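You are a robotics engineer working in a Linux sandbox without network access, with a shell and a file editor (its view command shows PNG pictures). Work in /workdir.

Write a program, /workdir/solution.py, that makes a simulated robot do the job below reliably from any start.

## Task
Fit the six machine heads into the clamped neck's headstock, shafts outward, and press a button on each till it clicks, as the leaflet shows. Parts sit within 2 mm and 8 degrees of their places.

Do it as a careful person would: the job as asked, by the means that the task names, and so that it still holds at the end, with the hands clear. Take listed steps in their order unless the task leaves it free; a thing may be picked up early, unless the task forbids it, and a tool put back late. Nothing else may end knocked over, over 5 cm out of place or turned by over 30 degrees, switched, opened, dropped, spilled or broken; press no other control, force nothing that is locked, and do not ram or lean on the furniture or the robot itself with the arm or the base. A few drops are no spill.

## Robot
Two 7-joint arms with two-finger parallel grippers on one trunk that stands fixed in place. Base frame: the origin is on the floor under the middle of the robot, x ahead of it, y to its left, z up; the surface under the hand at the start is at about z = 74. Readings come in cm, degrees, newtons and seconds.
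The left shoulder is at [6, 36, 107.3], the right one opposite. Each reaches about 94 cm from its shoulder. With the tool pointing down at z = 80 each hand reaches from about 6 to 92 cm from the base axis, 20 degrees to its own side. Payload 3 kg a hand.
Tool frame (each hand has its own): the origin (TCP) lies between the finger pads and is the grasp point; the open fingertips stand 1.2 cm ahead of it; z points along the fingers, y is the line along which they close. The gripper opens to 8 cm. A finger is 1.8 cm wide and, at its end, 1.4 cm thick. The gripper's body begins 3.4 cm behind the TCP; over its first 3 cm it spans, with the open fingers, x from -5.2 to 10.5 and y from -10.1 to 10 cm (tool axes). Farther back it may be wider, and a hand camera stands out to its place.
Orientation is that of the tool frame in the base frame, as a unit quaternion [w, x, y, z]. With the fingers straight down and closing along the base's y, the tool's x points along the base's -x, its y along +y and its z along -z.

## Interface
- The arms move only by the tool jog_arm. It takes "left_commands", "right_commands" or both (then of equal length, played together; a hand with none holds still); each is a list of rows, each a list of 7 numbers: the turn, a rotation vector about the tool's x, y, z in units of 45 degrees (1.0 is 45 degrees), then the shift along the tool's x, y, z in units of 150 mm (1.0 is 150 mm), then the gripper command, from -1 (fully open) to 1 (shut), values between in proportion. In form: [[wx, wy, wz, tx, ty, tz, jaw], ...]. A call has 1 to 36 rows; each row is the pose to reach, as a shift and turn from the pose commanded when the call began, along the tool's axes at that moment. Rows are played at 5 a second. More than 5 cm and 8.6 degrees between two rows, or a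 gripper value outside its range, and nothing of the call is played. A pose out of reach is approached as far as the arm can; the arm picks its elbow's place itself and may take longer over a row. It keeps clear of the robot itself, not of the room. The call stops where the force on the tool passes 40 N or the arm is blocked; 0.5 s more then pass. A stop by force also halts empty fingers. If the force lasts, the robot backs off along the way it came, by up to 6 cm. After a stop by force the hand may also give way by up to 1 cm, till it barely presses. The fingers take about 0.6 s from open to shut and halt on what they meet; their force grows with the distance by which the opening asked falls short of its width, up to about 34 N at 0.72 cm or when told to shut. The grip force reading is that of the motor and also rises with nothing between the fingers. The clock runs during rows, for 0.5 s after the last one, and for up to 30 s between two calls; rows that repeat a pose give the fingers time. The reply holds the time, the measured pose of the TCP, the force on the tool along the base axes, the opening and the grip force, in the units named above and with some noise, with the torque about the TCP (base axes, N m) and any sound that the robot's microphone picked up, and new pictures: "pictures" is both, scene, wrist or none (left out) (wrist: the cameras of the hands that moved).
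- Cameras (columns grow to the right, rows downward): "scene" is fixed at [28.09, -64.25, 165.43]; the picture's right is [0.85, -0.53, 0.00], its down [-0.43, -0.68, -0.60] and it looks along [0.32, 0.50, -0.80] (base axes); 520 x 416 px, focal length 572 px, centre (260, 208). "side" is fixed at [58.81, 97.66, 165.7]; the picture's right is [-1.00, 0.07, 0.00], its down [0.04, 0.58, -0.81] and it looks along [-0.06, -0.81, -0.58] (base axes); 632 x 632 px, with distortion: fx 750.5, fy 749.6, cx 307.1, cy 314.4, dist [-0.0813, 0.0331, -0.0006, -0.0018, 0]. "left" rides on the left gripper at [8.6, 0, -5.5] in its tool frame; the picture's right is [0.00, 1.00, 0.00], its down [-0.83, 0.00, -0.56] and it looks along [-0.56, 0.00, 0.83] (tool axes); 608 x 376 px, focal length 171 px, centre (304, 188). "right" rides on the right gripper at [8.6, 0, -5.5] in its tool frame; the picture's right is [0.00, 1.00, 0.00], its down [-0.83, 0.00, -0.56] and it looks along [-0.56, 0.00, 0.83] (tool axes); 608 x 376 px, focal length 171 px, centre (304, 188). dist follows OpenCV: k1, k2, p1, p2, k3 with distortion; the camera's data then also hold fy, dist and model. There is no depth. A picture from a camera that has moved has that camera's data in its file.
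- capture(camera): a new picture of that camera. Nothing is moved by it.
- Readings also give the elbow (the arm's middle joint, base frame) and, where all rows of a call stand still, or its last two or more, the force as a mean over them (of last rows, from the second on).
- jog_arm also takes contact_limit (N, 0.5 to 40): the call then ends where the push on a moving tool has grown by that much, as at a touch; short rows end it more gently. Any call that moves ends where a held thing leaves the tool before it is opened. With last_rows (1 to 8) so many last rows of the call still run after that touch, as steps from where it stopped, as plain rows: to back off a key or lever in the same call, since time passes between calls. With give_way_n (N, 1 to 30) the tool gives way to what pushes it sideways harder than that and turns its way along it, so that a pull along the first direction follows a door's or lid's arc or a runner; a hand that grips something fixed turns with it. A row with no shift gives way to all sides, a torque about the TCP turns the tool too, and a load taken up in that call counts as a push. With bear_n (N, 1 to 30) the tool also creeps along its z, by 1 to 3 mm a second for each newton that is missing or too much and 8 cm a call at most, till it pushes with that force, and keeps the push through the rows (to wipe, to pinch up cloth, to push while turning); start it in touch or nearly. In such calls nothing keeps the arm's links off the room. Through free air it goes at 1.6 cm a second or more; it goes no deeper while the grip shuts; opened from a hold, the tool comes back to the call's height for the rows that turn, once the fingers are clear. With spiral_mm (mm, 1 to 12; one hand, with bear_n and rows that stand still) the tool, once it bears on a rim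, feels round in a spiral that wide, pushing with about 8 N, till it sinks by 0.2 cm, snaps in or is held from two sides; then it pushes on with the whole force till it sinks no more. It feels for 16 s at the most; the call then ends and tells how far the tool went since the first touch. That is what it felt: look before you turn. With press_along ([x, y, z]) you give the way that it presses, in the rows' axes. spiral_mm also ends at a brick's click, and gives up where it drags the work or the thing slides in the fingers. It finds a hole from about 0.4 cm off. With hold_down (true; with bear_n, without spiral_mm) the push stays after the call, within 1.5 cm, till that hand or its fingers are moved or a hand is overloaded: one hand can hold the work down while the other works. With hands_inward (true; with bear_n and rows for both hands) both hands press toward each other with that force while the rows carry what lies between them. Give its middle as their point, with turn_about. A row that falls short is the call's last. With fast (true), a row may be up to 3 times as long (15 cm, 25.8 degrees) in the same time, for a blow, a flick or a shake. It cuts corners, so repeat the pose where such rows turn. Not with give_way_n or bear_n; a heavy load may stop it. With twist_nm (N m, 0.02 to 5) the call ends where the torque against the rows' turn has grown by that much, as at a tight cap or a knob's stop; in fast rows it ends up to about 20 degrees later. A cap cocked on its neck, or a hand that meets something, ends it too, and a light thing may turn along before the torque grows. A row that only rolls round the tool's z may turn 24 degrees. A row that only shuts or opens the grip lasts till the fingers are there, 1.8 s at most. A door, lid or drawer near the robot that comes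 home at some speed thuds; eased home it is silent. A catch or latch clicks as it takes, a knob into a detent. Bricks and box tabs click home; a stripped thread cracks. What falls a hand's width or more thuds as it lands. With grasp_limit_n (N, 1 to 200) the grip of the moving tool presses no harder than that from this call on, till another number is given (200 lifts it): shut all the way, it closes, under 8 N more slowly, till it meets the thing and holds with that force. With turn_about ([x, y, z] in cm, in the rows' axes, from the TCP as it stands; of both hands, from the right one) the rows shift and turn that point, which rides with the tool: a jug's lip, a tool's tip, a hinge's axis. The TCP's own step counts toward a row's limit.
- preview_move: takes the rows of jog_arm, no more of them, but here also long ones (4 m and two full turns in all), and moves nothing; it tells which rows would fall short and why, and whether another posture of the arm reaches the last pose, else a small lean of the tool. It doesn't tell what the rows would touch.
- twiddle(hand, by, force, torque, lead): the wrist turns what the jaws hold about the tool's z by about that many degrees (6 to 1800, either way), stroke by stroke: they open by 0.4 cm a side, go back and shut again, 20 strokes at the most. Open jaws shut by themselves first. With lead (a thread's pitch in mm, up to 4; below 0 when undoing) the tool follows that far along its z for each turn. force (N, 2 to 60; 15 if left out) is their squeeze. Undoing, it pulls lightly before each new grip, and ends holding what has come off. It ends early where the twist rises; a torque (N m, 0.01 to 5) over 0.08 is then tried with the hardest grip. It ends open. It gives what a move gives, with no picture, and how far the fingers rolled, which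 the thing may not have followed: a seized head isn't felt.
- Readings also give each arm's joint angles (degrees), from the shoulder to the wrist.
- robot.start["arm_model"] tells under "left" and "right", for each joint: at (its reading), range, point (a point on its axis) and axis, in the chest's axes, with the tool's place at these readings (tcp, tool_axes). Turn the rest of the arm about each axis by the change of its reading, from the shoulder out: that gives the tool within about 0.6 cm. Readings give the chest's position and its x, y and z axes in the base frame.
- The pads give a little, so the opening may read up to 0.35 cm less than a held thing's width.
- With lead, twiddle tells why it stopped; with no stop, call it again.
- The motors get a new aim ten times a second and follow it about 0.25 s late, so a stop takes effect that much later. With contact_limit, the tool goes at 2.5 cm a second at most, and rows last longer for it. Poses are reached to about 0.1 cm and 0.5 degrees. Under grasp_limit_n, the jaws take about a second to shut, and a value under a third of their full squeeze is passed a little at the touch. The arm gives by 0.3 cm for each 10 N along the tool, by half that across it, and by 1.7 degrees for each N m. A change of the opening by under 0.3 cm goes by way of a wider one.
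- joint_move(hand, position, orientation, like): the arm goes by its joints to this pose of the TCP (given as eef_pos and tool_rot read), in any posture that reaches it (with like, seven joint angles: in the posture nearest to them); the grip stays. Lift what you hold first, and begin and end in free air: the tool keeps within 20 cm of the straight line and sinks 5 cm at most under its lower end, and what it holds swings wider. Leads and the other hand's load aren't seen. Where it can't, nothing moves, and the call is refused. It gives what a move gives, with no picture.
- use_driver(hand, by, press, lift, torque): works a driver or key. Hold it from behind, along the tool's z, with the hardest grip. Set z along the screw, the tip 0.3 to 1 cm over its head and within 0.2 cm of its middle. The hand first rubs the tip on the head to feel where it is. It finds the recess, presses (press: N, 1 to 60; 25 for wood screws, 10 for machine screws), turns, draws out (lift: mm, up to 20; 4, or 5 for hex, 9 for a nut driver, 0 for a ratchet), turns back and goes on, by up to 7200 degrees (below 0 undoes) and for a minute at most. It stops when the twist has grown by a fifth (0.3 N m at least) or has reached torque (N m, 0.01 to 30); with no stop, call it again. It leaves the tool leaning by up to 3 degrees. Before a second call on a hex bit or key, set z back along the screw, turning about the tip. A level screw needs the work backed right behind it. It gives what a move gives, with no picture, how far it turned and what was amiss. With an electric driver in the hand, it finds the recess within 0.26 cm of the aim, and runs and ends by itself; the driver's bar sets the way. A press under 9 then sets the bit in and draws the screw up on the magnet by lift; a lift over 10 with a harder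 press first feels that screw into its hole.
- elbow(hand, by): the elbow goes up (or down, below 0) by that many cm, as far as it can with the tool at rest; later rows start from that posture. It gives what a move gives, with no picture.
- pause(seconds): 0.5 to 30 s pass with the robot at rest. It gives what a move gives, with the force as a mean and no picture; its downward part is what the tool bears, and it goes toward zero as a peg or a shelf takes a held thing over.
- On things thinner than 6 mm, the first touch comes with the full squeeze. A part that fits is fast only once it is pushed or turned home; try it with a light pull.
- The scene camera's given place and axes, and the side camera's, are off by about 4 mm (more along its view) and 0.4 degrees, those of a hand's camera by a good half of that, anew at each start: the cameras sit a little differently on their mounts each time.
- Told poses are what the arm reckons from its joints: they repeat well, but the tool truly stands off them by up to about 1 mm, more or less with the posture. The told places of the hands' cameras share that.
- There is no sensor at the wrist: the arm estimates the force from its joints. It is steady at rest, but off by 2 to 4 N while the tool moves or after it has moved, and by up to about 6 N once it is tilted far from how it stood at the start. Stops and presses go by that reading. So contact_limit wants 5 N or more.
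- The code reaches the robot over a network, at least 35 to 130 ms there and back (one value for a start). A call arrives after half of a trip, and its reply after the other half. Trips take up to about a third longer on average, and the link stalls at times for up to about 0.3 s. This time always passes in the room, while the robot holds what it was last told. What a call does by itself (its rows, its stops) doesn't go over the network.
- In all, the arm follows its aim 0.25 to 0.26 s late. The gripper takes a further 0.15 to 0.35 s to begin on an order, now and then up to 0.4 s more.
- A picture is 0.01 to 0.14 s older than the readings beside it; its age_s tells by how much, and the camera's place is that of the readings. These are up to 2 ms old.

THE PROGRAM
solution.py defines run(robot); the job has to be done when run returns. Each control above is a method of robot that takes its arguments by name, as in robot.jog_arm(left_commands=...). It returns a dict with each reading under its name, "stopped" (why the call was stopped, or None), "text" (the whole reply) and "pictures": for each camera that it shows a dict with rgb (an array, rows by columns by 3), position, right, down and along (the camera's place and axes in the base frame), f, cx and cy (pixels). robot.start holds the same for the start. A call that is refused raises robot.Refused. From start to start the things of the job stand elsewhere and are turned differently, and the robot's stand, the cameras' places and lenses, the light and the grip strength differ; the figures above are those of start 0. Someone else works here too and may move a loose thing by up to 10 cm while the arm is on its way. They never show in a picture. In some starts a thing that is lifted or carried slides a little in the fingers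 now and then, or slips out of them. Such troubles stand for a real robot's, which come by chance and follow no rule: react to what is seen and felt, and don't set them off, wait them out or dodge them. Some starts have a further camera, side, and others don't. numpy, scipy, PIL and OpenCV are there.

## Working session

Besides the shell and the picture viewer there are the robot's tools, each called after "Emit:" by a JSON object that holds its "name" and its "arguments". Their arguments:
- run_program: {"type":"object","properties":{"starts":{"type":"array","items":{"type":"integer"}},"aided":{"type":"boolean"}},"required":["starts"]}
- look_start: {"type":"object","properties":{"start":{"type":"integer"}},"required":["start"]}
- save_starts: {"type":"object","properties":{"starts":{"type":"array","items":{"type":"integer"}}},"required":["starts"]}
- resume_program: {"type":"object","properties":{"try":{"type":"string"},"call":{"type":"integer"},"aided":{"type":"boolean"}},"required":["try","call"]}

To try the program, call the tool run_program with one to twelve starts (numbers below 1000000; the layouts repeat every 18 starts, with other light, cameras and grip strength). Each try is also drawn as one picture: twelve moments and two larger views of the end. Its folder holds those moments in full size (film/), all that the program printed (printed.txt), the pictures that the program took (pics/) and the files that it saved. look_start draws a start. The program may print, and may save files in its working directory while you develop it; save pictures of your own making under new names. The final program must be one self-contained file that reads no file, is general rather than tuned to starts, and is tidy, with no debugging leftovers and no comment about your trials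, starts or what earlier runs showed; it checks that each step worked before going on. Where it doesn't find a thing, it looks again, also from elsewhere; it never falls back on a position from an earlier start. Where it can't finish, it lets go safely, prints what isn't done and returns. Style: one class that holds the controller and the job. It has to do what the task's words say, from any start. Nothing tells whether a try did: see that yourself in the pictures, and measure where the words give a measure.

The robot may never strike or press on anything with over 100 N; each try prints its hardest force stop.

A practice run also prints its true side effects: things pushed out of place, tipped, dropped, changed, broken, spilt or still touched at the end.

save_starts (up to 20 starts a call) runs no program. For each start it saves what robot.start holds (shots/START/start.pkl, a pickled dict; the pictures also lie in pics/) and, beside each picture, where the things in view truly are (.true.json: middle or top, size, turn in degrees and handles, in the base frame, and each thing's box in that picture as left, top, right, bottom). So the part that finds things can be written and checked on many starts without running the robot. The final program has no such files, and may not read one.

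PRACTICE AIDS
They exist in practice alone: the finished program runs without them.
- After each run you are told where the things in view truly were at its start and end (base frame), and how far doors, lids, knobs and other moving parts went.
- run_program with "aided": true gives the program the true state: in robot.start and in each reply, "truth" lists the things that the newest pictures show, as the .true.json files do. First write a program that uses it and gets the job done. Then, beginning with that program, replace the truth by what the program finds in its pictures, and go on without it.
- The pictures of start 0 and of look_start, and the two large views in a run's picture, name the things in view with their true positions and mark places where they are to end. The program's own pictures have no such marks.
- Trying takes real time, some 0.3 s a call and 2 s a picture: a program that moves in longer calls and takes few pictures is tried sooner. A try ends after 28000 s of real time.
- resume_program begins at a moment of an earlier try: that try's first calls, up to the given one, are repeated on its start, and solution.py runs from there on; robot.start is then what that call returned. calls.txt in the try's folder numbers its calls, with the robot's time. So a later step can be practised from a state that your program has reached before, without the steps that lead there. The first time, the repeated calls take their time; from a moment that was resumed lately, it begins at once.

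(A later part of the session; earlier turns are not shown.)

```bash
cd /workdir; grep -v '^$' runs/013_start1/printed.txt | grep -v '^  j\|^      miss\|LOOK' | cut -c1-190 | sed -n 10,130p
```

```text
  FITT close_look<fetch 0.68 [0.09 0.13 0.   0.   0.   0.96] [-15.6   0.    0. ] | est-true [ 0.07 -0.02 -0.01] yaw 0 tilt 90 span 3.9
  FIT close_look<fetch 0.69 [-0.01 -0.    0.    0.    0.   -0.11] | est-true [ 0.07 -0.02 -0.01] yaw 0 tilt 90 span 3.9
  FITT head_in_hand<insert_head 0.44 [-0.01  0.    0.25  0.    0.9  -0.57] [-0.1  0.7 -0.5] | est-true [ 0.12 -0.04  0.03] yaw -0 tilt 90 span 4.0
  FITT head_in_seat<true_head 0.63 [0.07 0.01 0.   0.   0.   0.19] [0.5 0.  0. ] | est-true [ 0.08  0.05 -0.01] yaw 1 tilt 90 span 4.0
STEP fit_head far hole 3 call 42
  FITT close_look<fetch 0.66 [-0.01  0.16  0.    0.    0.    1.42] [-15.1   0.    0. ] | est-true [ 0.03  0.02 -0.01] yaw 1 tilt 90 span 3.9
  FIT close_look<fetch 0.66 [-0.01  0.    0.    0.    0.   -0.02] | est-true [ 0.02  0.02 -0.01] yaw 1 tilt 90 span 3.9
  FITT head_in_hand<insert_head 0.40 [0.   0.   0.3  0.   1.4  0.23] [ 0.3  1.3 -0.2] | est-true [ 0.07 -0.01  0.05] yaw 1 tilt 90 span 3.9
  FITT head_in_seat<true_head 0.59 [ 0.08  0.    0.    0.    0.   -1.35] [-1.  0.  0.] | est-true [ 0.06  0.02 -0.01] yaw -0 tilt 90 span 4.0
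STEP fit_head near hole 1 call 55
  FITT close_look<fetch 0.69 [0.13 0.12 0.   0.   0.   1.14] [-15.4   0.    0. ] | est-true [ 0.03  0.01 -0.01] yaw 1 tilt 90 span 3.9
  FIT close_look<fetch 0.68 [-0.01 -0.    0.    0.    0.   -0.05] | est-true [ 0.03  0.01 -0.01] yaw 1 tilt 90 span 3.9
  FITT head_in_hand<insert_head 0.34 [-0.01  0.    0.24  0.   -0.32 -0.84] [-180.4   -0.1    0. ] | est-true [ 0.04  0.02 -0.05] yaw -0 tilt 90 span 4.0
  FITT head_in_seat<true_head 0.52 [ 0.09 -0.    0.    0.    0.   -0.52] [-180.2    0.     0. ] | est-true [ 0.04 -0.01 -0.01] yaw 1 tilt 90 span 4.0
STEP fit_head near hole 2 call 69
  FITT close_look<fetch 0.67 [0.17 0.15 0.   0.   0.   0.46] [-16.1   0.    0. ] | est-true [ 0.08  0.07 -0.01] yaw -0 tilt 90 span 3.9
  FIT close_look<fetch 0.67 [-0.01 -0.    0.    0.    0.    0.05] | est-true [ 0.07  0.07 -0.01] yaw -0 tilt 90 span 3.9
  FITT head_in_hand<insert_head 0.34 [-0.06  0.    0.33  0.   -1.12 -0.3 ] [-179.9   -1.3   -0.3] | est-true [-0.   -0.    0.09] yaw 0 tilt 90 span 3.9
  FITT head_in_seat<true_head 0.52 [0.07 0.04 0.   0.   0.   0.04] [-179.6    0.     0. ] | est-true [ 0.04  0.04 -0.01] yaw 0 tilt 90 span 4.0
STEP fit_head near hole 3 call 84
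  FITT close_look<fetch 0.69 [0.11 0.14 0.   0.   0.   0.23] [-16.3   0.    0. ] | est-true [ 0.1   0.03 -0.01] yaw -0 tilt 90 span 3.9
  FIT close_look<fetch 0.69 [ 0.   -0.    0.    0.    0.   -0.01] | est-true [ 0.1   0.03 -0.01] yaw -0 tilt 90 span 3.9
  FITT head_in_hand<insert_head 0.40 [-0.06  0.    0.28  0.   -0.04 -0.33] [-180.1   -0.    -0.3] | est-true [ 0.06 -0.01  0.01] yaw -1 tilt 90 span 4.0
  FITT head_in_seat<true_head 0.50 [0.03 0.01 0.   0.   0.   1.76] [-177.9    0.     0. ] | est-true [ 0.03  0.03 -0.01] yaw 1 tilt 90 span 4.0
  FITT head_in_seat<true_head 0.46 [-0.01  0.04  0.    0.    0.   -0.25] [-179.9    0.     0. ] | est-true [-0.01  0.04 -0.01] yaw 0 tilt 90 span 4.0
STEP fit_button far hole 1 call 109
SURVEY button [([65.8, 26.3, 76.3], -99), ([66.6, 31.4, 76.3], -99), ([65.0, 21.2, 76.3], -99), ([71.0, 25.5, 76.3], -99), ([71.8, 30.6, 76.3], -99), ([70.2, 20.4, 76.3], -99)]
  FITT close_look<fetch 0.81 [-0.35  0.01  0.    0.    0.    0.58] [81.9  0.   0. ] | est-true [-0.55 -0.01  0.02] yaw -88 tilt 90 span 2.2
  FIT close_look<fetch 0.81 [ 0.    0.01  0.    0.    0.   -0.92] | est-true [-0.55 -0.    0.02] yaw -89 tilt 90 span 2.2
  FITT close_look<fetch 0.82 [-0.32  0.01  0.    0.    0.   -0.36] [-99.4   0.    0. ] | est-true [0.03 0.01 0.02] yaw -89 tilt 90 span 2.2
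  FIT close_look<fetch 0.83 [-0.   -0.    0.    0.    0.    0.05] | est-true [0.03 0.01 0.02] yaw -89 tilt 90 span 2.2
  FITT close_look<fetch 0.82 [-0.02 -0.02  0.    0.    0.    0.32] [-99.   0.   0.] | est-true [ 0.01 -0.02  0.02] yaw -89 tilt 90 span 2.2
  FIT close_look<fetch 0.82 [-0.01  0.    0.    0.    0.    0.14] | est-true [-0.   -0.02  0.02] yaw -89 tilt 90 span 2.2
  FIT thread_button<fit_button 0.68 [ 0.   -0.02  0.    0.    0.   -0.75] | est-true [ 0.04  0.   -0.01] yaw 1 tilt 90 span 4.0
  FIT thread_button<fit_button 0.71 [ 0.01  0.02  0.    0.   -0.17  0.  ] | est-true [ 0.06 -0.04  0.04] yaw 63 tilt 90 span 2.2
  FIT thread_button<fit_button 0.68 [ 0.02 -0.05  0.    0.    0.   -2.1 ] | est-true [ 0.05 -0.04 -0.01] yaw 0 tilt 90 span 3.9
  FIT thread_button<fit_button 0.69 [0.01 0.01 0.   0.   0.16 0.  ] | est-true [ 0.02 -0.02 -0.01] yaw -84 tilt 90 span 2.3
  SHAFT far hole 1 None [(array([ 3.56, -0.15,  0.68]), -92.0, 91, [80.5, 81.3])]
  SHAFT far hole 1 None [(array([ 3.56, -0.15,  0.68]), -92.0, 91, [80.5, 81.3])]
  SHAFT far hole 1 None [(array([ 3.56, -0.15,  0.68]), -92.0, 91, [80.5, 81.3])]
far hole 1: no level button is seen on the shaft
  FITT close_look<fetch 0.84 [-0.01  0.07  0.    0.    0.   -0.19] [-98.9   0.    0. ] | est-true [-0.05  0.07  0.02] yaw -88 tilt 90 span 2.2
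  FIT close_look<fetch 0.84 [0.   0.   0.   0.   0.   0.19] | est-true [-0.05  0.07  0.02] yaw -88 tilt 90 span 2.2
  FIT thread_button<fit_button 0.52 [ 0.24 -0.06  0.    0.    0.   -2.81] | est-true [ 0.27  0.05 -0.01] yaw 1 tilt 99 span 4.7
  FIT thread_button<fit_button 0.50 [ 0.02 -0.02  0.    0.    1.58  0.  ] | est-true [-0.01 -0.   -0.03] yaw 66 tilt 89 span 2.2
  SHAFT far hole 1 None [(array([ 3.85, -1.36,  0.18]), -116.0, 112, [79.2, 81.5])]
  SHAFT far hole 1 None [(array([ 3.85, -1.36,  0.18]), -116.0, 112, [79.3, 81.4])]
  SHAFT far hole 1 None [(array([ 3.85, -1.36,  0.18]), -116.0, 112, [79.3, 81.4])]
far hole 1: no level button is seen on the shaft
  FITT close_look<fetch 0.82 [-0.33  0.05  0.    0.    0.   -0.3 ] [81.  0.  0.] | est-true [-0.5  -0.08  0.02] yaw -88 tilt 90 span 2.2
  FIT close_look<fetch 0.78 [-0.01 -0.01  0.    0.    0.    0.51] | est-true [-0.51 -0.08  0.02] yaw -88 tilt 90 span 2.2
  FITT close_look<fetch 0.83 [-0.39 -0.01  0.    0.    0.   -0.97] [-99.5   0.    0. ] | est-true [-0.07  0.07  0.02] yaw -88 tilt 90 span 2.2
  FIT close_look<fetch 0.83 [ 0.01 -0.    0.    0.    0.    0.12] | est-true [-0.06  0.07  0.02] yaw -88 tilt 90 span 2.2
  FITT close_look<fetch 0.85 [ 0.09 -0.01  0.    0.    0.   -0.3 ] [-99.7   0.    0. ] | est-true [0.03 0.06 0.02] yaw -89 tilt 90 span 2.2
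  FIT close_look<fetch 0.85 [0.  0.  0.  0.  0.  0.1] | est-true [0.03 0.06 0.02] yaw -89 tilt 90 span 2.2
  FIT thread_button<fit_button 0.23 [ 0.3 -0.2  0.   0.   0.  -5.7] | est-true [ 0.33 -0.02 -0.11] yaw 12 tilt 98 span 4.7
  FIT thread_button<fit_button 0.61 [ 0.06 -0.01  0.    0.    0.94  0.  ] | est-true [ 0.09 -0.   -0.03] yaw -52 tilt 90 span 2.2
  SHAFT far hole 1 None [(array([ 3.24, -2.45,  0.18]), -123.0, 108, [79.4, 81.5])]
  SHAFT far hole 1 None [(array([ 3.24, -2.45,  0.18]), -123.0, 108, [79.4, 81.5])]
  SHAFT far hole 1 None [(array([ 3.24, -2.45,  0.18]), -123.0, 108, [79.4, 81.5])]
far hole 1: no level button is seen on the shaft
STEP fit_button far hole 2 call 228
  FITT close_look<fetch 0.87 [ 0.07 -0.04  0.    0.    0.   -0.53] [-99.3   0.    0. ] | est-true [-0.04  0.03  0.02] yaw -87 tilt 90 span 2.2
  FIT close_look<fetch 0.87 [-0.   -0.    0.    0.    0.   -0.11] | est-true [-0.04  0.03  0.02] yaw -87 tilt 90 span 2.2
  FIT thread_button<fit_button 0.72 [ 0.05 -0.    0.    0.    0.    0.27] | est-true [ 0.06  0.04 -0.01] yaw 1 tilt 90 span 4.0
  FIT thread_button<fit_button 0.60 [0.07 0.05 0.   0.   1.35 0.  ] | est-true [ 0.05 -0.    0.05] yaw -89 tilt 90 span 2.3
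  SHAFT far hole 2 {'gap': 0.27, 'yaw': -0.12, 'roll': -8.0} [(array([3.68, 0.04, 0.68]), -88.0, 90, [80.5, 81.3])]
  SHAFT far hole 2 {'gap': 0.56, 'yaw': -0.0, 'roll': -0.03} [(array([3.68, 0.04, 0.68]), -88.0, 90, [80.5, 81.3])]
  SHAFT far hole 2 None [(array([3.38, 0.15, 0.68]), -88.0, 90, [80.5, 81.4])]
STEP fit_button far hole 3 call 260
  FITT close_look<fetch 0.86 [-0.43  0.05  0.    0.    0.   -0.27] [81.  0.  0.] | est-true [-0.46  0.01  0.02] yaw -88 tilt 90 span 2.2
  FIT close_look<fetch 0.87 [-0.01  0.02  0.    0.    0.   -0.96] | est-true [-0.47  0.02  0.02] yaw -89 tilt 90 span 2.2
  FITT close_look<fetch 0.81 [-0.39 -0.    0.    0.    0.    0.15] [-99.8   0.    0. ] | est-true [-0.12 -0.02  0.02] yaw -89 tilt 90 span 2.2
  FIT close_look<fetch 0.82 [ 0.    0.    0.    0.    0.   -0.14] | est-true [-0.12 -0.02  0.02] yaw -89 tilt 90 span 2.2
  FITT close_look<fetch 0.84 [-0.46 -0.01  0.    0.    0.    0.93] [81.  0.  0.] | est-true [-0.54  0.02  0.02] yaw -88 tilt 90 span 2.2
  FIT close_look<fetch 0.84 [ 0.   -0.    0.    0.    0.   -0.12] | est-true [-0.54  0.02  0.02] yaw -88 tilt 90 span 2.2
far hole 3: the button is no longer where it was
SURVEY button [([61.5, 83.0, 76.3], -105), ([62.9, 87.9, 76.3], -105), ([68.3, 85.7, 76.3], -105), ([68.5, 91.1, 76.3], -105)]
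  FITT close_look<fetch 0.29 [ 0.08  0.83  0.    0.    0.   12.  ] [-93.3   0.    0. ] | est-true [-51.59 -12.54   0.02] yaw -82 tilt 90 span 2.2
  FITT close_look<fetch 0.40 [ 0.41  0.86  0.    0.    0.   -5.78] [-87.   0.   0.] | est-true [-52.65  -6.74   0.02] yaw -76 tilt 90 span 2.2
far hole 3: the button is no longer where it was
SURVEY button [([61.4, 82.9, 76.3], -99), ([62.1, 87.5, 76.3], -99), ([68.4, 91.0, 76.3], -99)]
  FITT close_look<fetch 0.34 [ -0.33  -1.2    0.     0.     0.   -12.  ] [69.4  0.   0. ] | est-true [45.12 26.86  0.02] yaw 80 tilt 90 span 2.2
  FITT close_look<fetch 0.63 [-0.07 -1.47  0.    0.    0.   12.85] [82.3  0.   0. ] | est-true [49.92 15.91  0.02] yaw -87 tilt 90 span 2.2
  FIT close_look<fetch 0.63 [0. 0. 0. 0. 0. 0.] | est-true [49.92 15.91  0.02] yaw -87 tilt 90 span 2.2
  FITT close_look<fetch 0.42 [-0.23 -1.2   0.    0.    0.   -7.7 ] [-105.5    0.     0. ] | est-true [-47.6  -23.69   0.02] yaw 86 tilt 90 span 2.2
  FITT close_look<fetch 0.62 [-1.01 -1.12  0.    0.    0.   -5.54] [-67.3   0.    0. ] | est-true [-52.18  10.43   0.02] yaw -56 tilt 90 span 2.2
  FIT close_look<fetch 0.62 [-0.01  0.01  0.    0.    0.   -0.18] | est-true [-52.22  10.27   0.02] yaw -56 tilt 90 span 2.2
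  FITT close_look<fetch 0.25 [ -0.46   0.94   0.     0.     0.   -10.18] [-77.6   0.    0. ] | est-true [-53.84   1.74   0.02] yaw -67 tilt 90 span 2.2
  FITT close_look<fetch 0.30 [-0.72 -1.39  0.    0.    0.    9.11] [109.6   0.    0. ] | est-true [51.54 -8.88  0.02] yaw -59 tilt 90 span 2.2
far hole 3: the button is no longer where it was
STEP fit_button near hole 1 call 300
SURVEY button [([63.4, 83.2, 76.3], -129), ([66.3, 86.7, 76.3], -129), ([70.3, 92.3, 76.3], -129)]
  FITT close_look<fetch 0.30 [-0.43  0.36  0.    0.    0.    3.57] [54.8  0.   0. ] | est-true [37.53 38.11  0.02] yaw 66 tilt 90 span 2.2
  FITT close_look<fetch 0.35 [ 0.   -0.53  0.    0.    0.    7.09] [-1.7  0.   0. ] | est-true [-10.62  52.02   0.02] yaw 9 tilt 90 span 2.2
near hole 1: the button is no longer where it was
SURVEY button [([62.9, 83.5, 76.3], -95), ([69.3, 87.2, 76.3], -95), ([69.8, 92.9, 76.3], -95)]
  FITT close_look<fetch 0.28 [ 1.11 -0.3   0.    0.    0.   10.03] [-85.1   0.    0. ] | est-true [-52.5   -4.67   0.02] yaw -74 tilt 90 span 2.2
  FITT close_look<fetch 0.35 [ -1.29   1.5    0.     0.     0.   -11.13] [109.8   0.    0. ] | est-true [51.07 -8.42  0.02] yaw -59 tilt 90 span 2.2
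near hole 1: the button is no longer where it was
SURVEY button [([61.7, 82.9, 76.3], -105), ([63.1, 87.9, 76.3], -105), ([68.4, 85.6, 76.3], -105), ([68.7, 91.1, 76.3], -105)]
  FITT close_look<fetch 0.27 [ 0.    0.87  0.    0.    0.   11.25] [-93.4   0.    0. ] | est-true [-51.57 -12.41   0.02] yaw -82 tilt 90 span 2.2
  FITT close_look<fetch 0.32 [ 0.18 -0.73  0.    0.    0.   13.  ] [-187.7    0.     0. ] | est-true [ 16.96 -51.27   0.02] yaw 3 tilt 90 span 2.2
near hole 1: the button is no longer where it was
STEP fit_button near hole 2 call 339
SURVEY button [([67.5, -4.3, 76.3], -36), ([67.0, -5.3, 76.3], -36), ([71.1, -7.0, 76.3], -36)]
  FITT close_look<fetch 0.03 [-1.2   1.18  0.    0.    0.   -8.31] [-224.5    0.     0. ] | est-true [ 4.56 -0.6   1.32] yaw -66 tilt 128 span 2.0
  FITT close_look<fetch 0.22 [-1.5  -1.5   0.    0.    0.   10.09] [-218.1    0.     0. ] | est-true [-0.59  1.86 -4.08] yaw -7 tilt 108 span 1.9
near hole 2: the button is no longer where it was
SURVEY button [([61.8, 82.8, 76.3], -104), ([63.0, 87.9, 76.3], -104), ([68.5, 85.6, 76.3], -104), ([68.8, 91.0, 76.3], -104)]
  FITT close_look<fetch 0.30 [-0.1  1.1  0.   0.   0.  12. ] [-92.4   0.    0. ] | est-true [-51.79 -11.2    0.02] yaw -81 tilt 90 span 2.2
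  FITT close_look<fetch 0.35 [-0.19 -0.76  0.    0.    0.   -6.08] [-182.5    0.     0. ] | est-true [ 12.16 -52.58   0.02] yaw 9 tilt 90 span 2.2
near hole 2: the button is no longer where it was
SURVEY button [([61.8, 82.9, 76.3], -106), ([63.2, 87.9, 76.3], -106), ([68.5, 85.7, 76.3], -106), ([68.7, 91.2, 76.3], -106)]
  FITT close_look<fetch 0.27 [ 0.14  0.75  0.    0.    0.   12.  ] [-93.6   0.    0. ] | est-true [-51.47 -12.67   0.02] yaw -83 tilt 90 span 2.2
  FITT close_look<fetch 0.47 [ 0.12 -0.64  0.    0.    0.   -6.69] [-184.3    0.     0. ] | est-true [ 14.1  -52.11   0.02] yaw 7 tilt 90 span 2.2
near hole 2: the button is no longer where it was
STEP fit_button near hole 3 call 378
SURVEY button [([62.9, 83.3, 76.3], -96), ([69.2, 87.0, 76.3], -96), ([69.7, 92.6, 76.3], -96)]
  FITT close_look<fetch 0.35 [ 0.79 -0.1   0.    0.    0.    7.38] [-88.2   0.    0. ] | est-true [-52.32  -7.32   0.02] yaw -77 tilt 90 span 2.2
  FITT close_look<fetch 0.31 [ 0.98 -0.07  0.    0.    0.    7.55] [-88.   0.   0.] | est-true [-52.15  -7.17   0.02] yaw -77 tilt 90 span 2.2
```

```bash
cd /workdir && cat src/job.py
```

```text
"""Fits six machine heads into a headstock and presses a button on each.

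The left arm does the work, guided by its hand camera. Lengths are in cm and
angles in degrees. A "frame" is a rotation matrix with z up; its x runs along
a head's shaft, from a button's collar to its back, or, for the hand, away from
the camera.
"""
from itertools import permutations, product
from types import SimpleNamespace

import cv2
import numpy as np
from numpy.linalg import norm
from scipy.optimize import least_squares
from scipy.spatial import ConvexHull
from scipy.spatial.transform import Rotation
from scipy.stats import qmc

X, Y, Z = np.eye(3)
DOWN = np.diag([-1.0, 1.0, -1.0])  # tool axes of an upright frame
SAMPLES = np.vstack([np.zeros(6), 2 * qmc.Halton(6, scramble=False).random(2500) - 1])


def upright(yaw, pitch=0.0, roll=0.0):
    return Rotation.from_euler("ZYX", [yaw, pitch, roll], degrees=True).as_matrix()


def angles(frame):
    """Yaw, pitch and roll, with the yaw in the range that the left wrist can turn through."""
    yaw, pitch, roll = Rotation.from_matrix(frame).as_euler("ZYX", degrees=True)
    return np.array([(yaw + 250) % 360 - 250, pitch, roll])


def solid(points):
    points = np.array(points, float)
    return SimpleNamespace(points=points, planes=np.unique(ConvexHull(points).equations.round(5), axis=0))


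def rod(axis, stations, height=0.0):
    """A round solid; stations are pairs of a place along the axis and a radius."""
    turn = np.linspace(0, 2 * np.pi, 24, endpoint=False)
    ring = np.outer(np.cos(turn), np.roll(axis, 1)) + np.outer(np.sin(turn), np.roll(axis, 2))
    return solid(np.vstack([height * Z + at * axis + radius * ring for at, radius in stations]))


def slab(corners, low, high):
    return solid([(x, side * y, z) for x, y in corners for side in (1, -1) for z in (low, high)])


# Heights are counted from the headstock's top face.
TABLE, DRILLED_BLOCK, GROOVED_BLOCK, CRUISE = -6.2, -3.0, -4.4, 8.0
HOLES = np.array([(side * 2.3, row * 4.0, 0.0) for side in (1, -1) for row in (-1, 0, 1)])

# A head's origin is where its post leaves the housing.
SHAFT_HEIGHT, SHAFT_STOP, SHAFT_END, POST_LENGTH = 0.7, 2.33, 3.33, 2.6
HEAD_TOP = [rod(Z, [(1.08, 0.97), (1.27, 0.65), (1.35, 0.2)]),
            slab([(-1.55, 0.355), (-0.6, 0.355)], 0.0, 0.29),
            rod(X, [(-1.12, 0.445), (-0.6, 0.445)], SHAFT_HEIGHT),
            rod(X, [(0.6, 0.445), (1.86, 0.445)], SHAFT_HEIGHT),
            rod(X, [(1.5, 0.33), (SHAFT_STOP, 0.33)], SHAFT_HEIGHT),
            rod(X, [(2.0, 0.19), (SHAFT_END, 0.19)], SHAFT_HEIGHT)]
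HEAD = HEAD_TOP + [rod(Z, [(0.0, 0.95), (1.05, 0.95)]),
                   rod(Z, [(0.0, 0.48), (-1.03, 0.48), (-1.28, 0.3)]),
                   rod(Z, [(-1.0, 0.3), (-POST_LENGTH, 0.3)])]

# A button's origin is the mouth of its bore; in an upright frame it stands on its edge.
BUTTON_LENGTH, BUTTON_MIDDLE, BUTTON_RADIUS = 2.2, 1.38, 1.07
BUTTON = [solid([(x, y, side * z) for y in (-0.4, 0.4) for side in (1, -1) for x, z in
                 [(0.58, 0.4), (0.81, BUTTON_RADIUS), (1.87, BUTTON_RADIUS), (2.1, 0.97), (BUTTON_LENGTH, 0.82)]]),
          rod(X, [(0.0, 0.4), (0.7, 0.4)]),
          rod(X, [(-0.03, 0.2), (-0.02, 0.2)])]

# The hand, in its upright frame: one finger from its pad outward, and the underside of the body.
FINGER_TIP, FINGER_SIDE, FINGER_THICK = 1.25, 0.9, 1.4
FINGER = [solid([(x, y, z) for z, *ys in part for y in ys for x in (-FINGER_SIDE, FINGER_SIDE)])
          for part in ([(-FINGER_TIP, 0, 1.45), (0.9, 0, 1.9)], [(0, 0.9, 1.7), (3.4, 1.3, 4.6)])]
UNDERSIDE = np.array([(x, y, 3.4) for x in (-3.2, 0, 3.2) for y in np.linspace(-10, 10, 11)]
                     + [(x, y, 3.4) for x in (-10.5, -8, -5.5, 5.2) for y in (-2.5, 2.5)])

HEADS = SimpleNamespace(name="head", solids=HEAD_TOP, base=DRILLED_BLOCK, floor=DRILLED_BLOCK, glint=1.0,
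                        middle=0.4, rows=6.8, across=True, yaw=0.0, opening=3.4, widths=(1.4, 2.2), sure=0.5)
BUTTONS = SimpleNamespace(name="button", solids=BUTTON, base=GROOVED_BLOCK + 0.5, floor=GROOVED_BLOCK, glint=0.5,
                          middle=1.2, rows=5.2, across=False, yaw=-90.0, opening=2.2, widths=(0.5, 1.0), sure=0.55)


class Setback(Exception):
    """A step did not work; it can be tried again."""


class MachineHeadJob:
    def __init__(self, robot):
        self.robot = robot
        self.take(robot.start)
        self.shoulder = np.array(robot.start["chest position"]) + (6.0, 36.0, 0.0)
        self.opening = 8.0
        self.mount = np.zeros(6)
        self.centre, self.neck = None, None
        self.held = None
        self.stock = {"head": [], "button": []}
        self.seats = []

    # ------------------------------------------------------------------ moving

    def take(self, reply):
        self.reply = reply
        self.place, self.frame = self.pose_of("left")
        return reply

    def pose_of(self, hand):
        w, x, y, z = self.reply[hand + "_tool_rot"]
        return np.array(self.reply[hand + "_eef_pos"], float), Rotation.from_quat([x, y, z, w]).as_matrix() @ DOWN

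    def jog(self, rows, hand="left", **limits):
        jaw = 1 - self.opening / 4 if hand == "left" else -1.0
        self.take(self.robot.jog_arm(**{hand + "_commands": [[*map(float, row), jaw] for row in rows]}, **limits))
        if self.held and self.reply["left_opening"] < 0.3 or "left the tool" in (self.reply["stopped"] or ""):
            self.held = None
            raise Setback("the part slipped out of the fingers")
        if self.reply["stopped"] and "contact_limit" not in limits:
            raise Setback(f"the arm was stopped: {self.reply['stopped']}")

    def move(self, *stops, hand="left", **limits):
        """Passes through stops of (place, frame, cm per row); returns how far it ends from the last."""
        place, frame = self.pose_of(hand)
        turn, track = angles(frame), []
        for goal, goal_frame, step in stops:
            aim = angles(goal_frame)
            count = int(max(norm(goal - place) / step, norm(aim - turn) / 7.5)) + 1
            track += [(place + (goal - place) * k, upright(*(turn + (aim - turn) * k)))
                      for k in np.arange(1, count + 1) / count]
            place, turn = goal, aim
        track.append(track[-1])
        while track:
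            here, frame = self.pose_of(hand)
            tool, rows = frame @ DOWN, []
            while track and len(rows) < 36:
                rotation = Rotation.from_matrix(tool.T @ track[0][1] @ DOWN).as_rotvec(degrees=True)
                if norm(rotation) > 160:
                    break
                rows.append([*rotation / 45, *tool.T @ (track.pop(0)[0] - here) / 15])
            self.jog(rows, hand, **limits)
            if self.reply["stopped"] or track and norm(self.pose_of(hand)[0] - here - tool @ rows[-1][3:] * 15) > 0.8:
                break
        return norm(place - self.pose_of(hand)[0])

    def settle(self, place, frame, within=0.04):
        for _ in range(3):
            if self.move((place, frame, 1.0)) < within:
                break

    def rise(self, by, step=1.0):
        self.move((self.place + by * Z, self.frame, step))

    def set_fingers(self, opening):
        """Opens to that width; 0 shuts with the full grip."""
        self.opening = opening
        if opening:
            self.held = None
        self.jog([np.zeros(6)] * 2)
        return self.reply["left_opening"]

    def travel(self, place, frame):
        """Goes over everything at cruising height, and turns only on the robot's side of the neck,
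        where the hand is clear of the leaflet."""
        stops = []
        if norm((place - self.place)[:2]) > 6 or abs(angles(frame) - angles(self.frame))[0] > 20:
            cruise = self.centre[2] + CRUISE
            ends = [np.r_[p[:2], max(p[2], cruise)] for p in (self.place, place)]
            lane = [p - self.neck[:, 0] * max((p - self.centre) @ self.neck[:, 0] + 2, 0) for p in ends]
            stops = [(ends[0], self.frame, 3.0), (lane[0], self.frame, 4.0), (lane[1], frame, 4.0), (ends[1], frame, 4.0)]
        if self.move(*stops, (place, frame, 2.5)) > 0.5 and self.move((place, frame, 2.5)) > 1.0:
            raise Setback("a pose is out of reach")

    def margin(self, place, frame):
        """Zero if the arm reaches this pose with ease and the hand's body is clear; below zero if not."""
        wrist = place + 20.7 * frame[:, 2] - self.shoulder
        radial = wrist - frame[:, 2] * (wrist @ frame[:, 2])
        slack = 71.9 - norm(wrist - 8.8 * radial / norm(radial))
        x, y, z = ((place + UNDERSIDE @ frame.T - self.centre) @ self.neck).T
        deck = np.where((abs(x) < 4.5) & (y < 8.5), 0.0, DRILLED_BLOCK + 0.3)
        deck = np.where((abs(x) < 7.5) & (abs(y) < 5.7), 1.35, deck)
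        return min(slack - 1.5, 3 * ((z - deck).min() - 0.3), 0.0)

    def lean(self, pose, pitches, rolls=(0,), then=lambda pitch: 0.0):
        """Of the poses pose(pitch, roll), the least leaning one that the hand can take, and its margin."""
        options = []
        for pitch in pitches:
            later = then(pitch)
            for roll in rolls:
                place, frame = pose(pitch, roll)
                margin = self.margin(place, frame) + later
                options.append((30 * margin - abs(pitch) - 1.5 * abs(roll), place, frame, margin))
        return max(options, key=lambda option: option[0])[1:]

    @staticmethod
    def finger_drop(frame, opening):
        """How far the lowest corner of the fingertips lies under the TCP."""
        return abs(frame[2]) @ (FINGER_SIDE, opening / 2 + FINGER_THICK, FINGER_TIP)

    # ------------------------------------------------------------------ seeing

    def look(self):
        picture = self.robot.capture(camera="left")["pictures"]["left"]
        axes = Rotation.from_matrix(np.stack([picture[k] for k in ("right", "down", "along")], 1)).as_matrix()
        view = SimpleNamespace(rgb=picture["rgb"].astype(np.float32), f=picture["f"],
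                               centre=np.array([picture["cx"], picture["cy"]]) - 0.5,
                               told=(np.array(picture["position"], float), axes),
                               place=self.place, frame=self.frame, opening=self.reply["left_opening"])
        # Edge maps hold the doubled angle of the colour gradient, so either side may be the brighter.
        soft = cv2.GaussianBlur(16 * np.sqrt(view.rgb), (0, 0), 0.6)
        gx, gy = (cv2.Sobel(soft, -1, *order, scale=1 / 8) for order in ((1, 0), (0, 1)))
        xx, yy, xy = (gx * gx).mean(2), (gy * gy).mean(2), (gx * gy).mean(2)
        energy = (xx + yy + 16)[..., None]
        view.edges = np.dstack([xx - yy, 2 * xy]) / energy
        view.sharp = view.edges * (energy / 100) ** 0.25
        view.wide = cv2.GaussianBlur(view.sharp, (0, 0), 1.2)
        return self.mounted(view, self.mount)

    @staticmethod
    def mounted(view, mount):
        """Corrects the camera's told pose by the shift and turn of its mount."""
        eye, axes = view.told
        view.eye, view.axes = eye + axes @ mount[:3], axes @ Rotation.from_rotvec(mount[3:]).as_matrix()
        return view

    @staticmethod
    def project(view, points):
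        local = (points - view.eye) @ view.axes
        return view.centre + view.f * local[..., :2] / np.maximum(local[..., 2:], 0.1)

    @staticmethod
    def sample(image, pixels, order=cv2.INTER_LINEAR):
        pixels = pixels.astype(np.float32)
        return cv2.remap(image, pixels[..., 0], pixels[..., 1], order)

    @staticmethod
    def hidden(body, points, eye, margin):
        """Which points lie in the convex body or behind it."""
        outside = points @ body.planes[:, :3].T + body.planes[:, 3] - margin
        rate = (eye - points) @ body.planes[:, :3].T
        crossing = -outside / np.where(abs(rate) < 1e-9, 1e-9, rate)
        return np.where(rate < 0, crossing, 0).max(1).clip(0) < np.where(rate >= 0, crossing, 1).min(1)

    def in_sight(self, view, points):
        """Which points lie in the picture, hidden neither by the fingers nor by the hand's body."""
        pixels = self.project(view, points)
        seen = (pixels > 1).all(1) & (pixels < (view.rgb.shape[1] - 2, 0.855 * view.rgb.shape[0])).all(1)
        for side, part in product((1, -1), FINGER):
            ends = [(p - view.place) @ view.frame * (1, side, 1) - view.opening / 2 * Y for p in (points, view.eye)]
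            seen &= ~self.hidden(part, *ends, 0.05)
        return seen

    def outline(self, view, solids, origin, frame, floor):
        """The visible outline: points in the part's frame, and the doubled angles of their normals."""
        points, normals = [], []
        for body in solids:
            pixels = self.project(view, origin + body.points @ frame.T).astype(np.float32)
            hull = cv2.convexHull(pixels, returnPoints=False)[:, 0]
            corners, sides = body.points[hull], pixels[np.roll(hull, -1)] - pixels[hull]
            run = np.r_[0, np.cumsum(norm(sides, axis=1))]
            at = np.arange(0.75, run[-1], 1.5)
            k = np.searchsorted(run, at) - 1
            rim = corners[k] + ((at - run[k]) / np.diff(run)[k])[:, None] * (np.roll(corners, -1, 0) - corners)[k]
            seen = np.ones(len(rim), bool)
            for other in solids:
                if other is not body:
                    seen &= ~self.hidden(other, rim, (view.eye - origin) @ frame, 0.01)
            doubled = 2 * np.arctan2(sides[k, 0], -sides[k, 1])
            points.append(rim[seen])
            normals.append(np.stack([np.cos(doubled), np.sin(doubled)], 1)[seen])
        points, normals = np.vstack(points), np.vstack(normals)
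        world = origin + points @ frame.T
        seen = (world[:, 2] > floor) & self.in_sight(view, world)
        return points[seen], normals[seen]

    def fit(self, view, solids, origin, frame, spread, pivot=(0, 0, 0), floor=0.0, pull=0.0, tries=1500):
        """The pose near the given one whose outline best follows the picture's edges.

        spread bounds the shift along and the turn about the part's axes through pivot; pull weighs against each.
        """
        def poses(changes):
            frames = frame @ Rotation.from_rotvec(changes[:, 3:], degrees=True).as_matrix()
            return origin + (changes[:, :3] + pivot) @ frame.T - frames @ np.array(pivot, float), frames

        def scores(edges, changes):
            origins, frames = poses(changes)
            points, normals = self.outline(view, solids, origins[0], frames[0], floor)
            if len(points) < 8:
                return np.zeros(len(changes))
            pixels = self.project(view, origins[:, None] + points @ frames.transpose(0, 2, 1))
            return (self.sample(edges, pixels) * normals).sum(2).mean(1)

        spread, best = np.array(spread, float), np.zeros(6)
        for stage, width in enumerate([1, 0.35, 0.18, 0.09, 0.045, 0.02]):
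            changes = np.clip(best + width * spread * SAMPLES[:200 if stage else tries], -spread, spread)
< truncated lines 297-423 >
    def rack(kind, spots):
        """The most spots that stand in two rows of three like these parts in their block, and the parts' yaw."""
        best = (0.0, [], kind.yaw)
        for first, second in permutations(spots, 2):
            if abs(norm(second - first) - 5.2) > 0.7:
                continue
            along = (second - first) / norm(second - first)
            for back, side in product((0, 1), (1, -1)):
                slots = [first + (k - back) * 5.2 * along + row * side * kind.rows * np.cross(Z, along)
                         for k in range(3) for row in range(2)]
                misses = norm(np.array(spots)[:, None] - slots, axis=2).min(1)
                merit = np.sum(np.where(misses < 1.1, 1 - 0.2 * misses, 0))
                if merit > best[0]:
                    yaw = np.degrees(np.arctan2(along[1], along[0])) + 90 * kind.across
                    best = (merit, [s for s, miss in zip(spots, misses) if miss < 1.1],
                            kind.yaw + (yaw - kind.yaw + 90) % 180 - 90)
        return best[1:]

    def survey(self, kind):
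        """Looks over the table for the block that holds these parts, and lists them."""
        wanted = sum(not getattr(seat, kind.name) for seat in self.seats)
        best = ([], kind.yaw)
        for x, y in ((-6, 22), (-16, 22), (4, 18), (-6, 34), (-18, 6)):
            self.travel(self.centre + self.neck @ (x + 6 * (kind is BUTTONS), y, 21), self.neck)
            spots = self.pale_spots(self.look(), self.centre[2] + kind.base + kind.glint)
            spots = [s for s in spots if (abs((s - self.centre) @ self.neck) > (8, 8, 99)).any()]
            best = max(best, self.rack(kind, spots), key=lambda rack: len(rack[0]))
            if len(best[0]) >= wanted:
                break
        spots, yaw = best
        frame = upright(yaw)
        self.stock[kind.name] = [SimpleNamespace(origin=s - kind.glint * Z - kind.middle * frame[:, 0], frame=frame)
                                 for s in sorted(spots, key=lambda s: norm(s - self.shoulder))]

    def grasp_pose(self, kind, part, seat):
        """The hand's pose for taking a part, with a lean that also suits the seat."""
        yaw = angles(part.frame)[0]

        def pose(pitch, roll):
            frame = upright(yaw, pitch, roll)
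            if kind is HEADS:
                place = part.origin + 0.7 * Z + 0.75 * frame[:, 2]
            else:
                foot = part.origin + part.frame @ (BUTTON_MIDDLE, 0, -BUTTON_RADIUS)
                place = foot + 1.52 * upright(yaw, 0, roll)[:, 2] + 0.6 * frame[:, 2]
            short = self.centre[2] + kind.floor + 0.2 + self.finger_drop(frame, kind.opening) - place[2]
            return place + max(short, 0) * upright(yaw, 0, roll)[:, 2], frame

        def at_seat(pitch):
            place, frame = pose(pitch, 0)
            hold = SimpleNamespace(origin=(part.origin - place) @ frame, frame=upright(0, -pitch))
            if kind is HEADS:
                return self.margin(*self.hand_for(hold, seat.origin, seat.frame))
            return self.threading_pose(hold, seat.origin + seat.frame @ (SHAFT_END + 0.5, 0, SHAFT_HEIGHT), seat.frame)[2]

        rolls = (0,) if kind is HEADS else range(-12, 13, 2)
        return self.lean(pose, range(-18, 22, 3), rolls, at_seat)[:2]

    @staticmethod
    def hand_for(hold, origin, frame):
        """The hand's pose that brings the part, held like this, to this pose."""
        hand = frame @ hold.frame.T
        return origin - hand @ hold.origin, hand

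    def close_look(self, kind, guess, seat):
        """Hovers over a listed part and measures its pose; None if it isn't there."""
        for _ in range(3):
            place, frame = self.grasp_pose(kind, guess, seat)
            self.opening = kind.opening
            self.travel(place + 4.5 * Z, frame)
            view = self.look()
            options = dict(pivot=kind.middle * X, floor=self.centre[2] + kind.floor)
            part = self.fit_turned(view, kind.solids, guess.origin, guess.frame, (0, 180), (1.2, 1.2, 0, 0, 0, 12),
                                   tries=2500, **options)
            if part.score < kind.sure:
                part = self.fit_turned(view, kind.solids, guess.origin, guess.frame, range(0, 360, 24),
                                       (1.5, 1.5, 0, 0, 0, 13), **options)
            if part.score < kind.sure:
                return None
            part = self.fit(view, kind.solids, part.origin, part.frame, (0.2, 0.2, 0, 0, 0, 4), tries=400, **options)
            if (part.frame.T @ guess.frame)[0, 0] > 0.97:
                return part
            guess = part
        return None

    def fetch(self, kind, seat):
        """Picks the next part from its block."""
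        if not self.stock[kind.name]:
            self.survey(kind)
        if not self.stock[kind.name]:
            raise Setback(f"no {kind.name} is in sight")
        part = self.close_look(kind, self.stock[kind.name].pop(0), seat)
        if part is None:
            self.stock[kind.name] = []
            raise Setback(f"the {kind.name} is no longer where it was")
        self.grasp(kind, part, seat)
        self.move((self.place + (3.2 if kind is HEADS else 1.5) * Z, self.frame, 0.8))

    def grasp(self, kind, part, seat):
        place, frame = self.grasp_pose(kind, part, seat)
        self.settle(place + 1.9 * Z, frame, 0.08)
        if self.move((place, frame, 0.4), contact_limit=9) > 0.25:
            self.stock[kind.name] = []
            raise Setback(f"the fingers met something on the way to the {kind.name}")
        if not kind.widths[0] < self.set_fingers(0) < kind.widths[1]:
            self.set_fingers(kind.opening)
            self.stock[kind.name] = []
            raise Setback(f"the fingers missed the {kind.name}")
        self.held = SimpleNamespace(origin=(part.origin - self.place) @ self.frame * (1, 0, 1),
                                    frame=upright(0, -angles(self.frame)[1]))

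    # ------------------------------------------------------------------ heads

    def head_in_hand(self):
        """Measures how the head lies in the fingers now: it may have turned, tipped or slid down."""
        view = self.look()
        origin, frame = self.place + self.frame @ self.held.origin, self.frame @ self.held.frame
        head = self.fit_turned(view, HEAD, origin - 0.3 * frame[:, 2], frame, (-24, -12, 0, 12, 24),
                               (0.25, 0, 0.8, 0, 12, 8), SHAFT_HEIGHT * Z, pull=0.05 * np.r_[X, 0, 0, 0])
        if head.score > 0.25:
            self.held = SimpleNamespace(origin=(head.origin - self.place) @ self.frame, frame=self.frame.T @ head.frame)

    def head_in_seat(self, seat):
        """Looks at a seat from above; the head in it, or None."""
        head = self.fit_turned(self.look(), HEAD_TOP, seat.origin, seat.frame, (-30, -15, 0, 15, 30),
                               (0.6, 0.3, 0, 0, 0, 9), tries=800)
        return head if head.score > 0.35 else None

    def lower_head(self, seat):
        """Brings the held head down into its hole, lets go and rises; False if the post meets the wood."""
        place, frame = self.hand_for(self.held, seat.origin + 0.1 * Z, seat.frame)
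        place[2] = max(place[2], seat.origin[2] + 0.15 + self.finger_drop(frame, 2.6))
        self.move((place, frame, 0.25), contact_limit=8)
        if self.place[2] - place[2] > 1.2:
            return False
        self.set_fingers(2.6)
        self.rise(3.0)
        return True

    def insert_head(self, seat):
        self.travel(*self.hand_for(self.held, seat.origin + (POST_LENGTH + 1.6) * Z, seat.frame))
        for shift in (0, 0.25, -0.25, 0.5, -0.5):
            self.head_in_hand()
            aim = SimpleNamespace(origin=seat.origin + shift * seat.frame[:, 0], frame=seat.frame)
            self.settle(*self.hand_for(self.held, aim.origin + (POST_LENGTH + 0.4) * Z, aim.frame), 0.08)
            if self.lower_head(aim):
                return
            self.rise(1.5)
        raise Setback("the post does not enter the hole")

    def fit_head(self, seat):
        if not self.held:
            self.fetch(HEADS, seat)
        self.insert_head(seat)
        self.true_head(seat)

    def true_head(self, seat):
        """Checks that the head is down and points straight out, and turns it till it does."""
        for _ in range(4):
            head = self.head_in_seat(seat)
            if head is None:
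                raise Setback("no head is seen in the hole")
            seat.head = True
            yaw = angles(seat.frame.T @ head.frame)[0]
            if abs(yaw) < 1.5 and norm(head.origin - seat.origin) < 0.25:
                return
            place, frame = self.grasp_pose(HEADS, SimpleNamespace(origin=seat.origin, frame=seat.frame), seat)
            frame = upright(np.clip(yaw, -10, 10)) @ frame
            place[2] = max(place[2], seat.origin[2] + 0.25 + self.finger_drop(frame, 2.6))
            self.settle(place + 1.9 * Z, frame, 0.08)
            self.move((place, frame, 0.4), contact_limit=9)
            self.set_fingers(0)
            self.move((place, upright(-yaw) @ frame, 0.4))
            self.set_fingers(2.6)
            self.rise(3.0)

    # ------------------------------------------------------------------ buttons

    def threading_pose(self, hold, mouth, frame):
        """The hand's pose with the bore's mouth at this point; the hand may roll about the shaft."""
        return self.lean(lambda _, roll: self.hand_for(hold, mouth, frame @ upright(0, 0, roll)), (0,), range(-20, 21, 2))

    def thread_button(self, seat):
        """Slides the held button most of the way on to the shaft and lets go."""
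        along = seat.frame[:, 0]
        tip = seat.origin + seat.frame @ (SHAFT_END, 0, SHAFT_HEIGHT)
        place, frame, _ = self.threading_pose(self.held, tip + 0.6 * along, seat.frame)
        self.travel(place + 2.5 * Z, frame)
        for lift in (0, 0.1, -0.1, 0.2, -0.2):
            self.settle(place, frame, 0.1)
            view = self.look()
            head = self.fit(view, HEAD_TOP, seat.origin, seat.frame, (0.3, 0.2, 0, 0, 0, 7))
            aim = self.nearest_in_line(view, head.origin + head.frame @ (SHAFT_END, 0, SHAFT_HEIGHT), tip)
            expected = self.place + self.frame @ self.held.origin
            button = self.fit(view, BUTTON, expected, self.frame @ self.held.frame, (0.5, 0.15, 0, 0, 6, 0))
            mouth = self.nearest_in_line(view, button.origin, expected)
            touch = self.place + aim - mouth + lift * Z
            self.settle(touch + 0.25 * along, frame, 0.03)
            goal = touch - 0.7 * along
            self.move((goal, frame, 0.1))
            if (self.place - goal) @ along < 0.12:
                self.set_fingers(2.0)
                self.rise(2.2)
                return
        raise Setback("the button does not go on to the shaft")

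    def level_button(self, seat):
        """Rolls the loose button flat with the shut fingertips."""
        middle = seat.origin + seat.frame @ (SHAFT_STOP + 0.3 + BUTTON_MIDDLE, 0, SHAFT_HEIGHT)
        yaw = angles(seat.frame)[0]

        def pose(pitch, _):
            frame = upright(yaw, pitch)
            return middle + frame @ (FINGER_SIDE * (pitch < 0), 0, FINGER_TIP), frame

        place, frame, _ = self.lean(lambda pitch, roll: (pose(pitch, roll)[0] + 0.25 * Z, pose(pitch, roll)[1]),
                                    range(0, -22, -3))
        across = self.neck[:, 1]
        self.opening = 0
        self.settle(place - 2.3 * across + 1.5 * Z, frame, 0.1)
        self.move(*[(place + side * across + height * Z, frame, step) for side, height, step in
                    ((-2.3, 0.5, 0.4), (-1.4, 0.5, 0.3), (-0.8, 0.35, 0.15), (-0.4, 0.25, 0.15), (0, 0.15, 0.15),
                     (0, -0.05, 0.08), (0, -0.05, 1.0), (0, 0.8, 0.3))])

    def button_on_shaft(self, seat):
        """Looks at the shaft; the button on it, or None."""
        home = seat.origin + seat.frame @ (SHAFT_STOP, 0, SHAFT_HEIGHT)
        view = self.look()
        button = max((self.fit(view, BUTTON[:2], home + 0.2 * seat.frame[:, 0], seat.frame @ upright(0, 0, roll),
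                               (0.5, 0.1, 0, 12, 0, 7), -SHAFT_STOP * X, tries=800) for roll in (70, 90, 110)),
                     key=lambda found: found.merit)
        if button.score < 0.4:
            return None
        yaw, _, roll = angles(seat.frame.T @ button.frame)
        return SimpleNamespace(gap=(button.origin - home) @ seat.frame[:, 0], yaw=yaw, roll=roll - 90)

    def pressing_pose(self, seat):
        """The hand's pose with its shut fingers against the back of a button that is home."""
        back = seat.origin + seat.frame @ (SHAFT_STOP + BUTTON_LENGTH, 0, SHAFT_HEIGHT + 0.3)
        yaw = angles(seat.frame)[0]

        def pose(pitch, roll):
            frame = upright(yaw, pitch, roll)
            return back + frame @ (FINGER_SIDE, 0, FINGER_TIP - 0.8), frame

        return self.lean(pose, range(0, -22, -3), range(-20, 21, 2))[:2]

    def press_button(self, seat):
        along = seat.frame[:, 0]
        place, frame = self.pressing_pose(seat)
        for _ in range(3):
            self.level_button(seat)
            self.move((place + 1.0 * along + 1.8 * Z, frame, 1.0), (place + 1.0 * along, frame, 0.6))
            button = self.button_on_shaft(seat)
            if button and abs(button.roll) < 4:
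                break
            self.rise(2.5)
        else:
            raise Setback("no level button is seen on the shaft")
        for depth in (0.15, 0.25, 0.35):
            self.settle(place + 0.7 * along, frame)
            self.move((place - depth * along, frame, 0.12))
            if "snap" in self.reply["text"]:
                seat.button = True
                break
        self.move((place + 1.0 * along, frame, 0.4))
        self.button_on_shaft(seat)
        self.rise(2.5)
        if not seat.button:
            raise Setback("the button did not click")

    def fit_button(self, seat):
        if not self.held:
            self.fetch(BUTTONS, seat)
        self.thread_button(seat)
        self.press_button(seat)

    # ------------------------------------------------------------------ the job

    def attempt(self, step, seat, tries=3):
        for _ in range(tries):
            try:
                return step(seat)
            except Setback as setback:
                print(f"{seat.name}: {setback}")
                self.rise(4.0)

    def run(self):
        self.move((np.array([40.0, -50.0, 115.0]), upright(0), 4.0), hand="right")
        self.find_headstock()
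        for seat in self.seats:
            self.attempt(self.fit_head, seat)
        for seat in self.seats:
            if seat.head:
                self.attempt(self.fit_button, seat)
        self.travel(self.centre + self.neck @ (-15, 15, 25), self.neck)


def run(robot):
    MachineHeadJob(robot).run()
```

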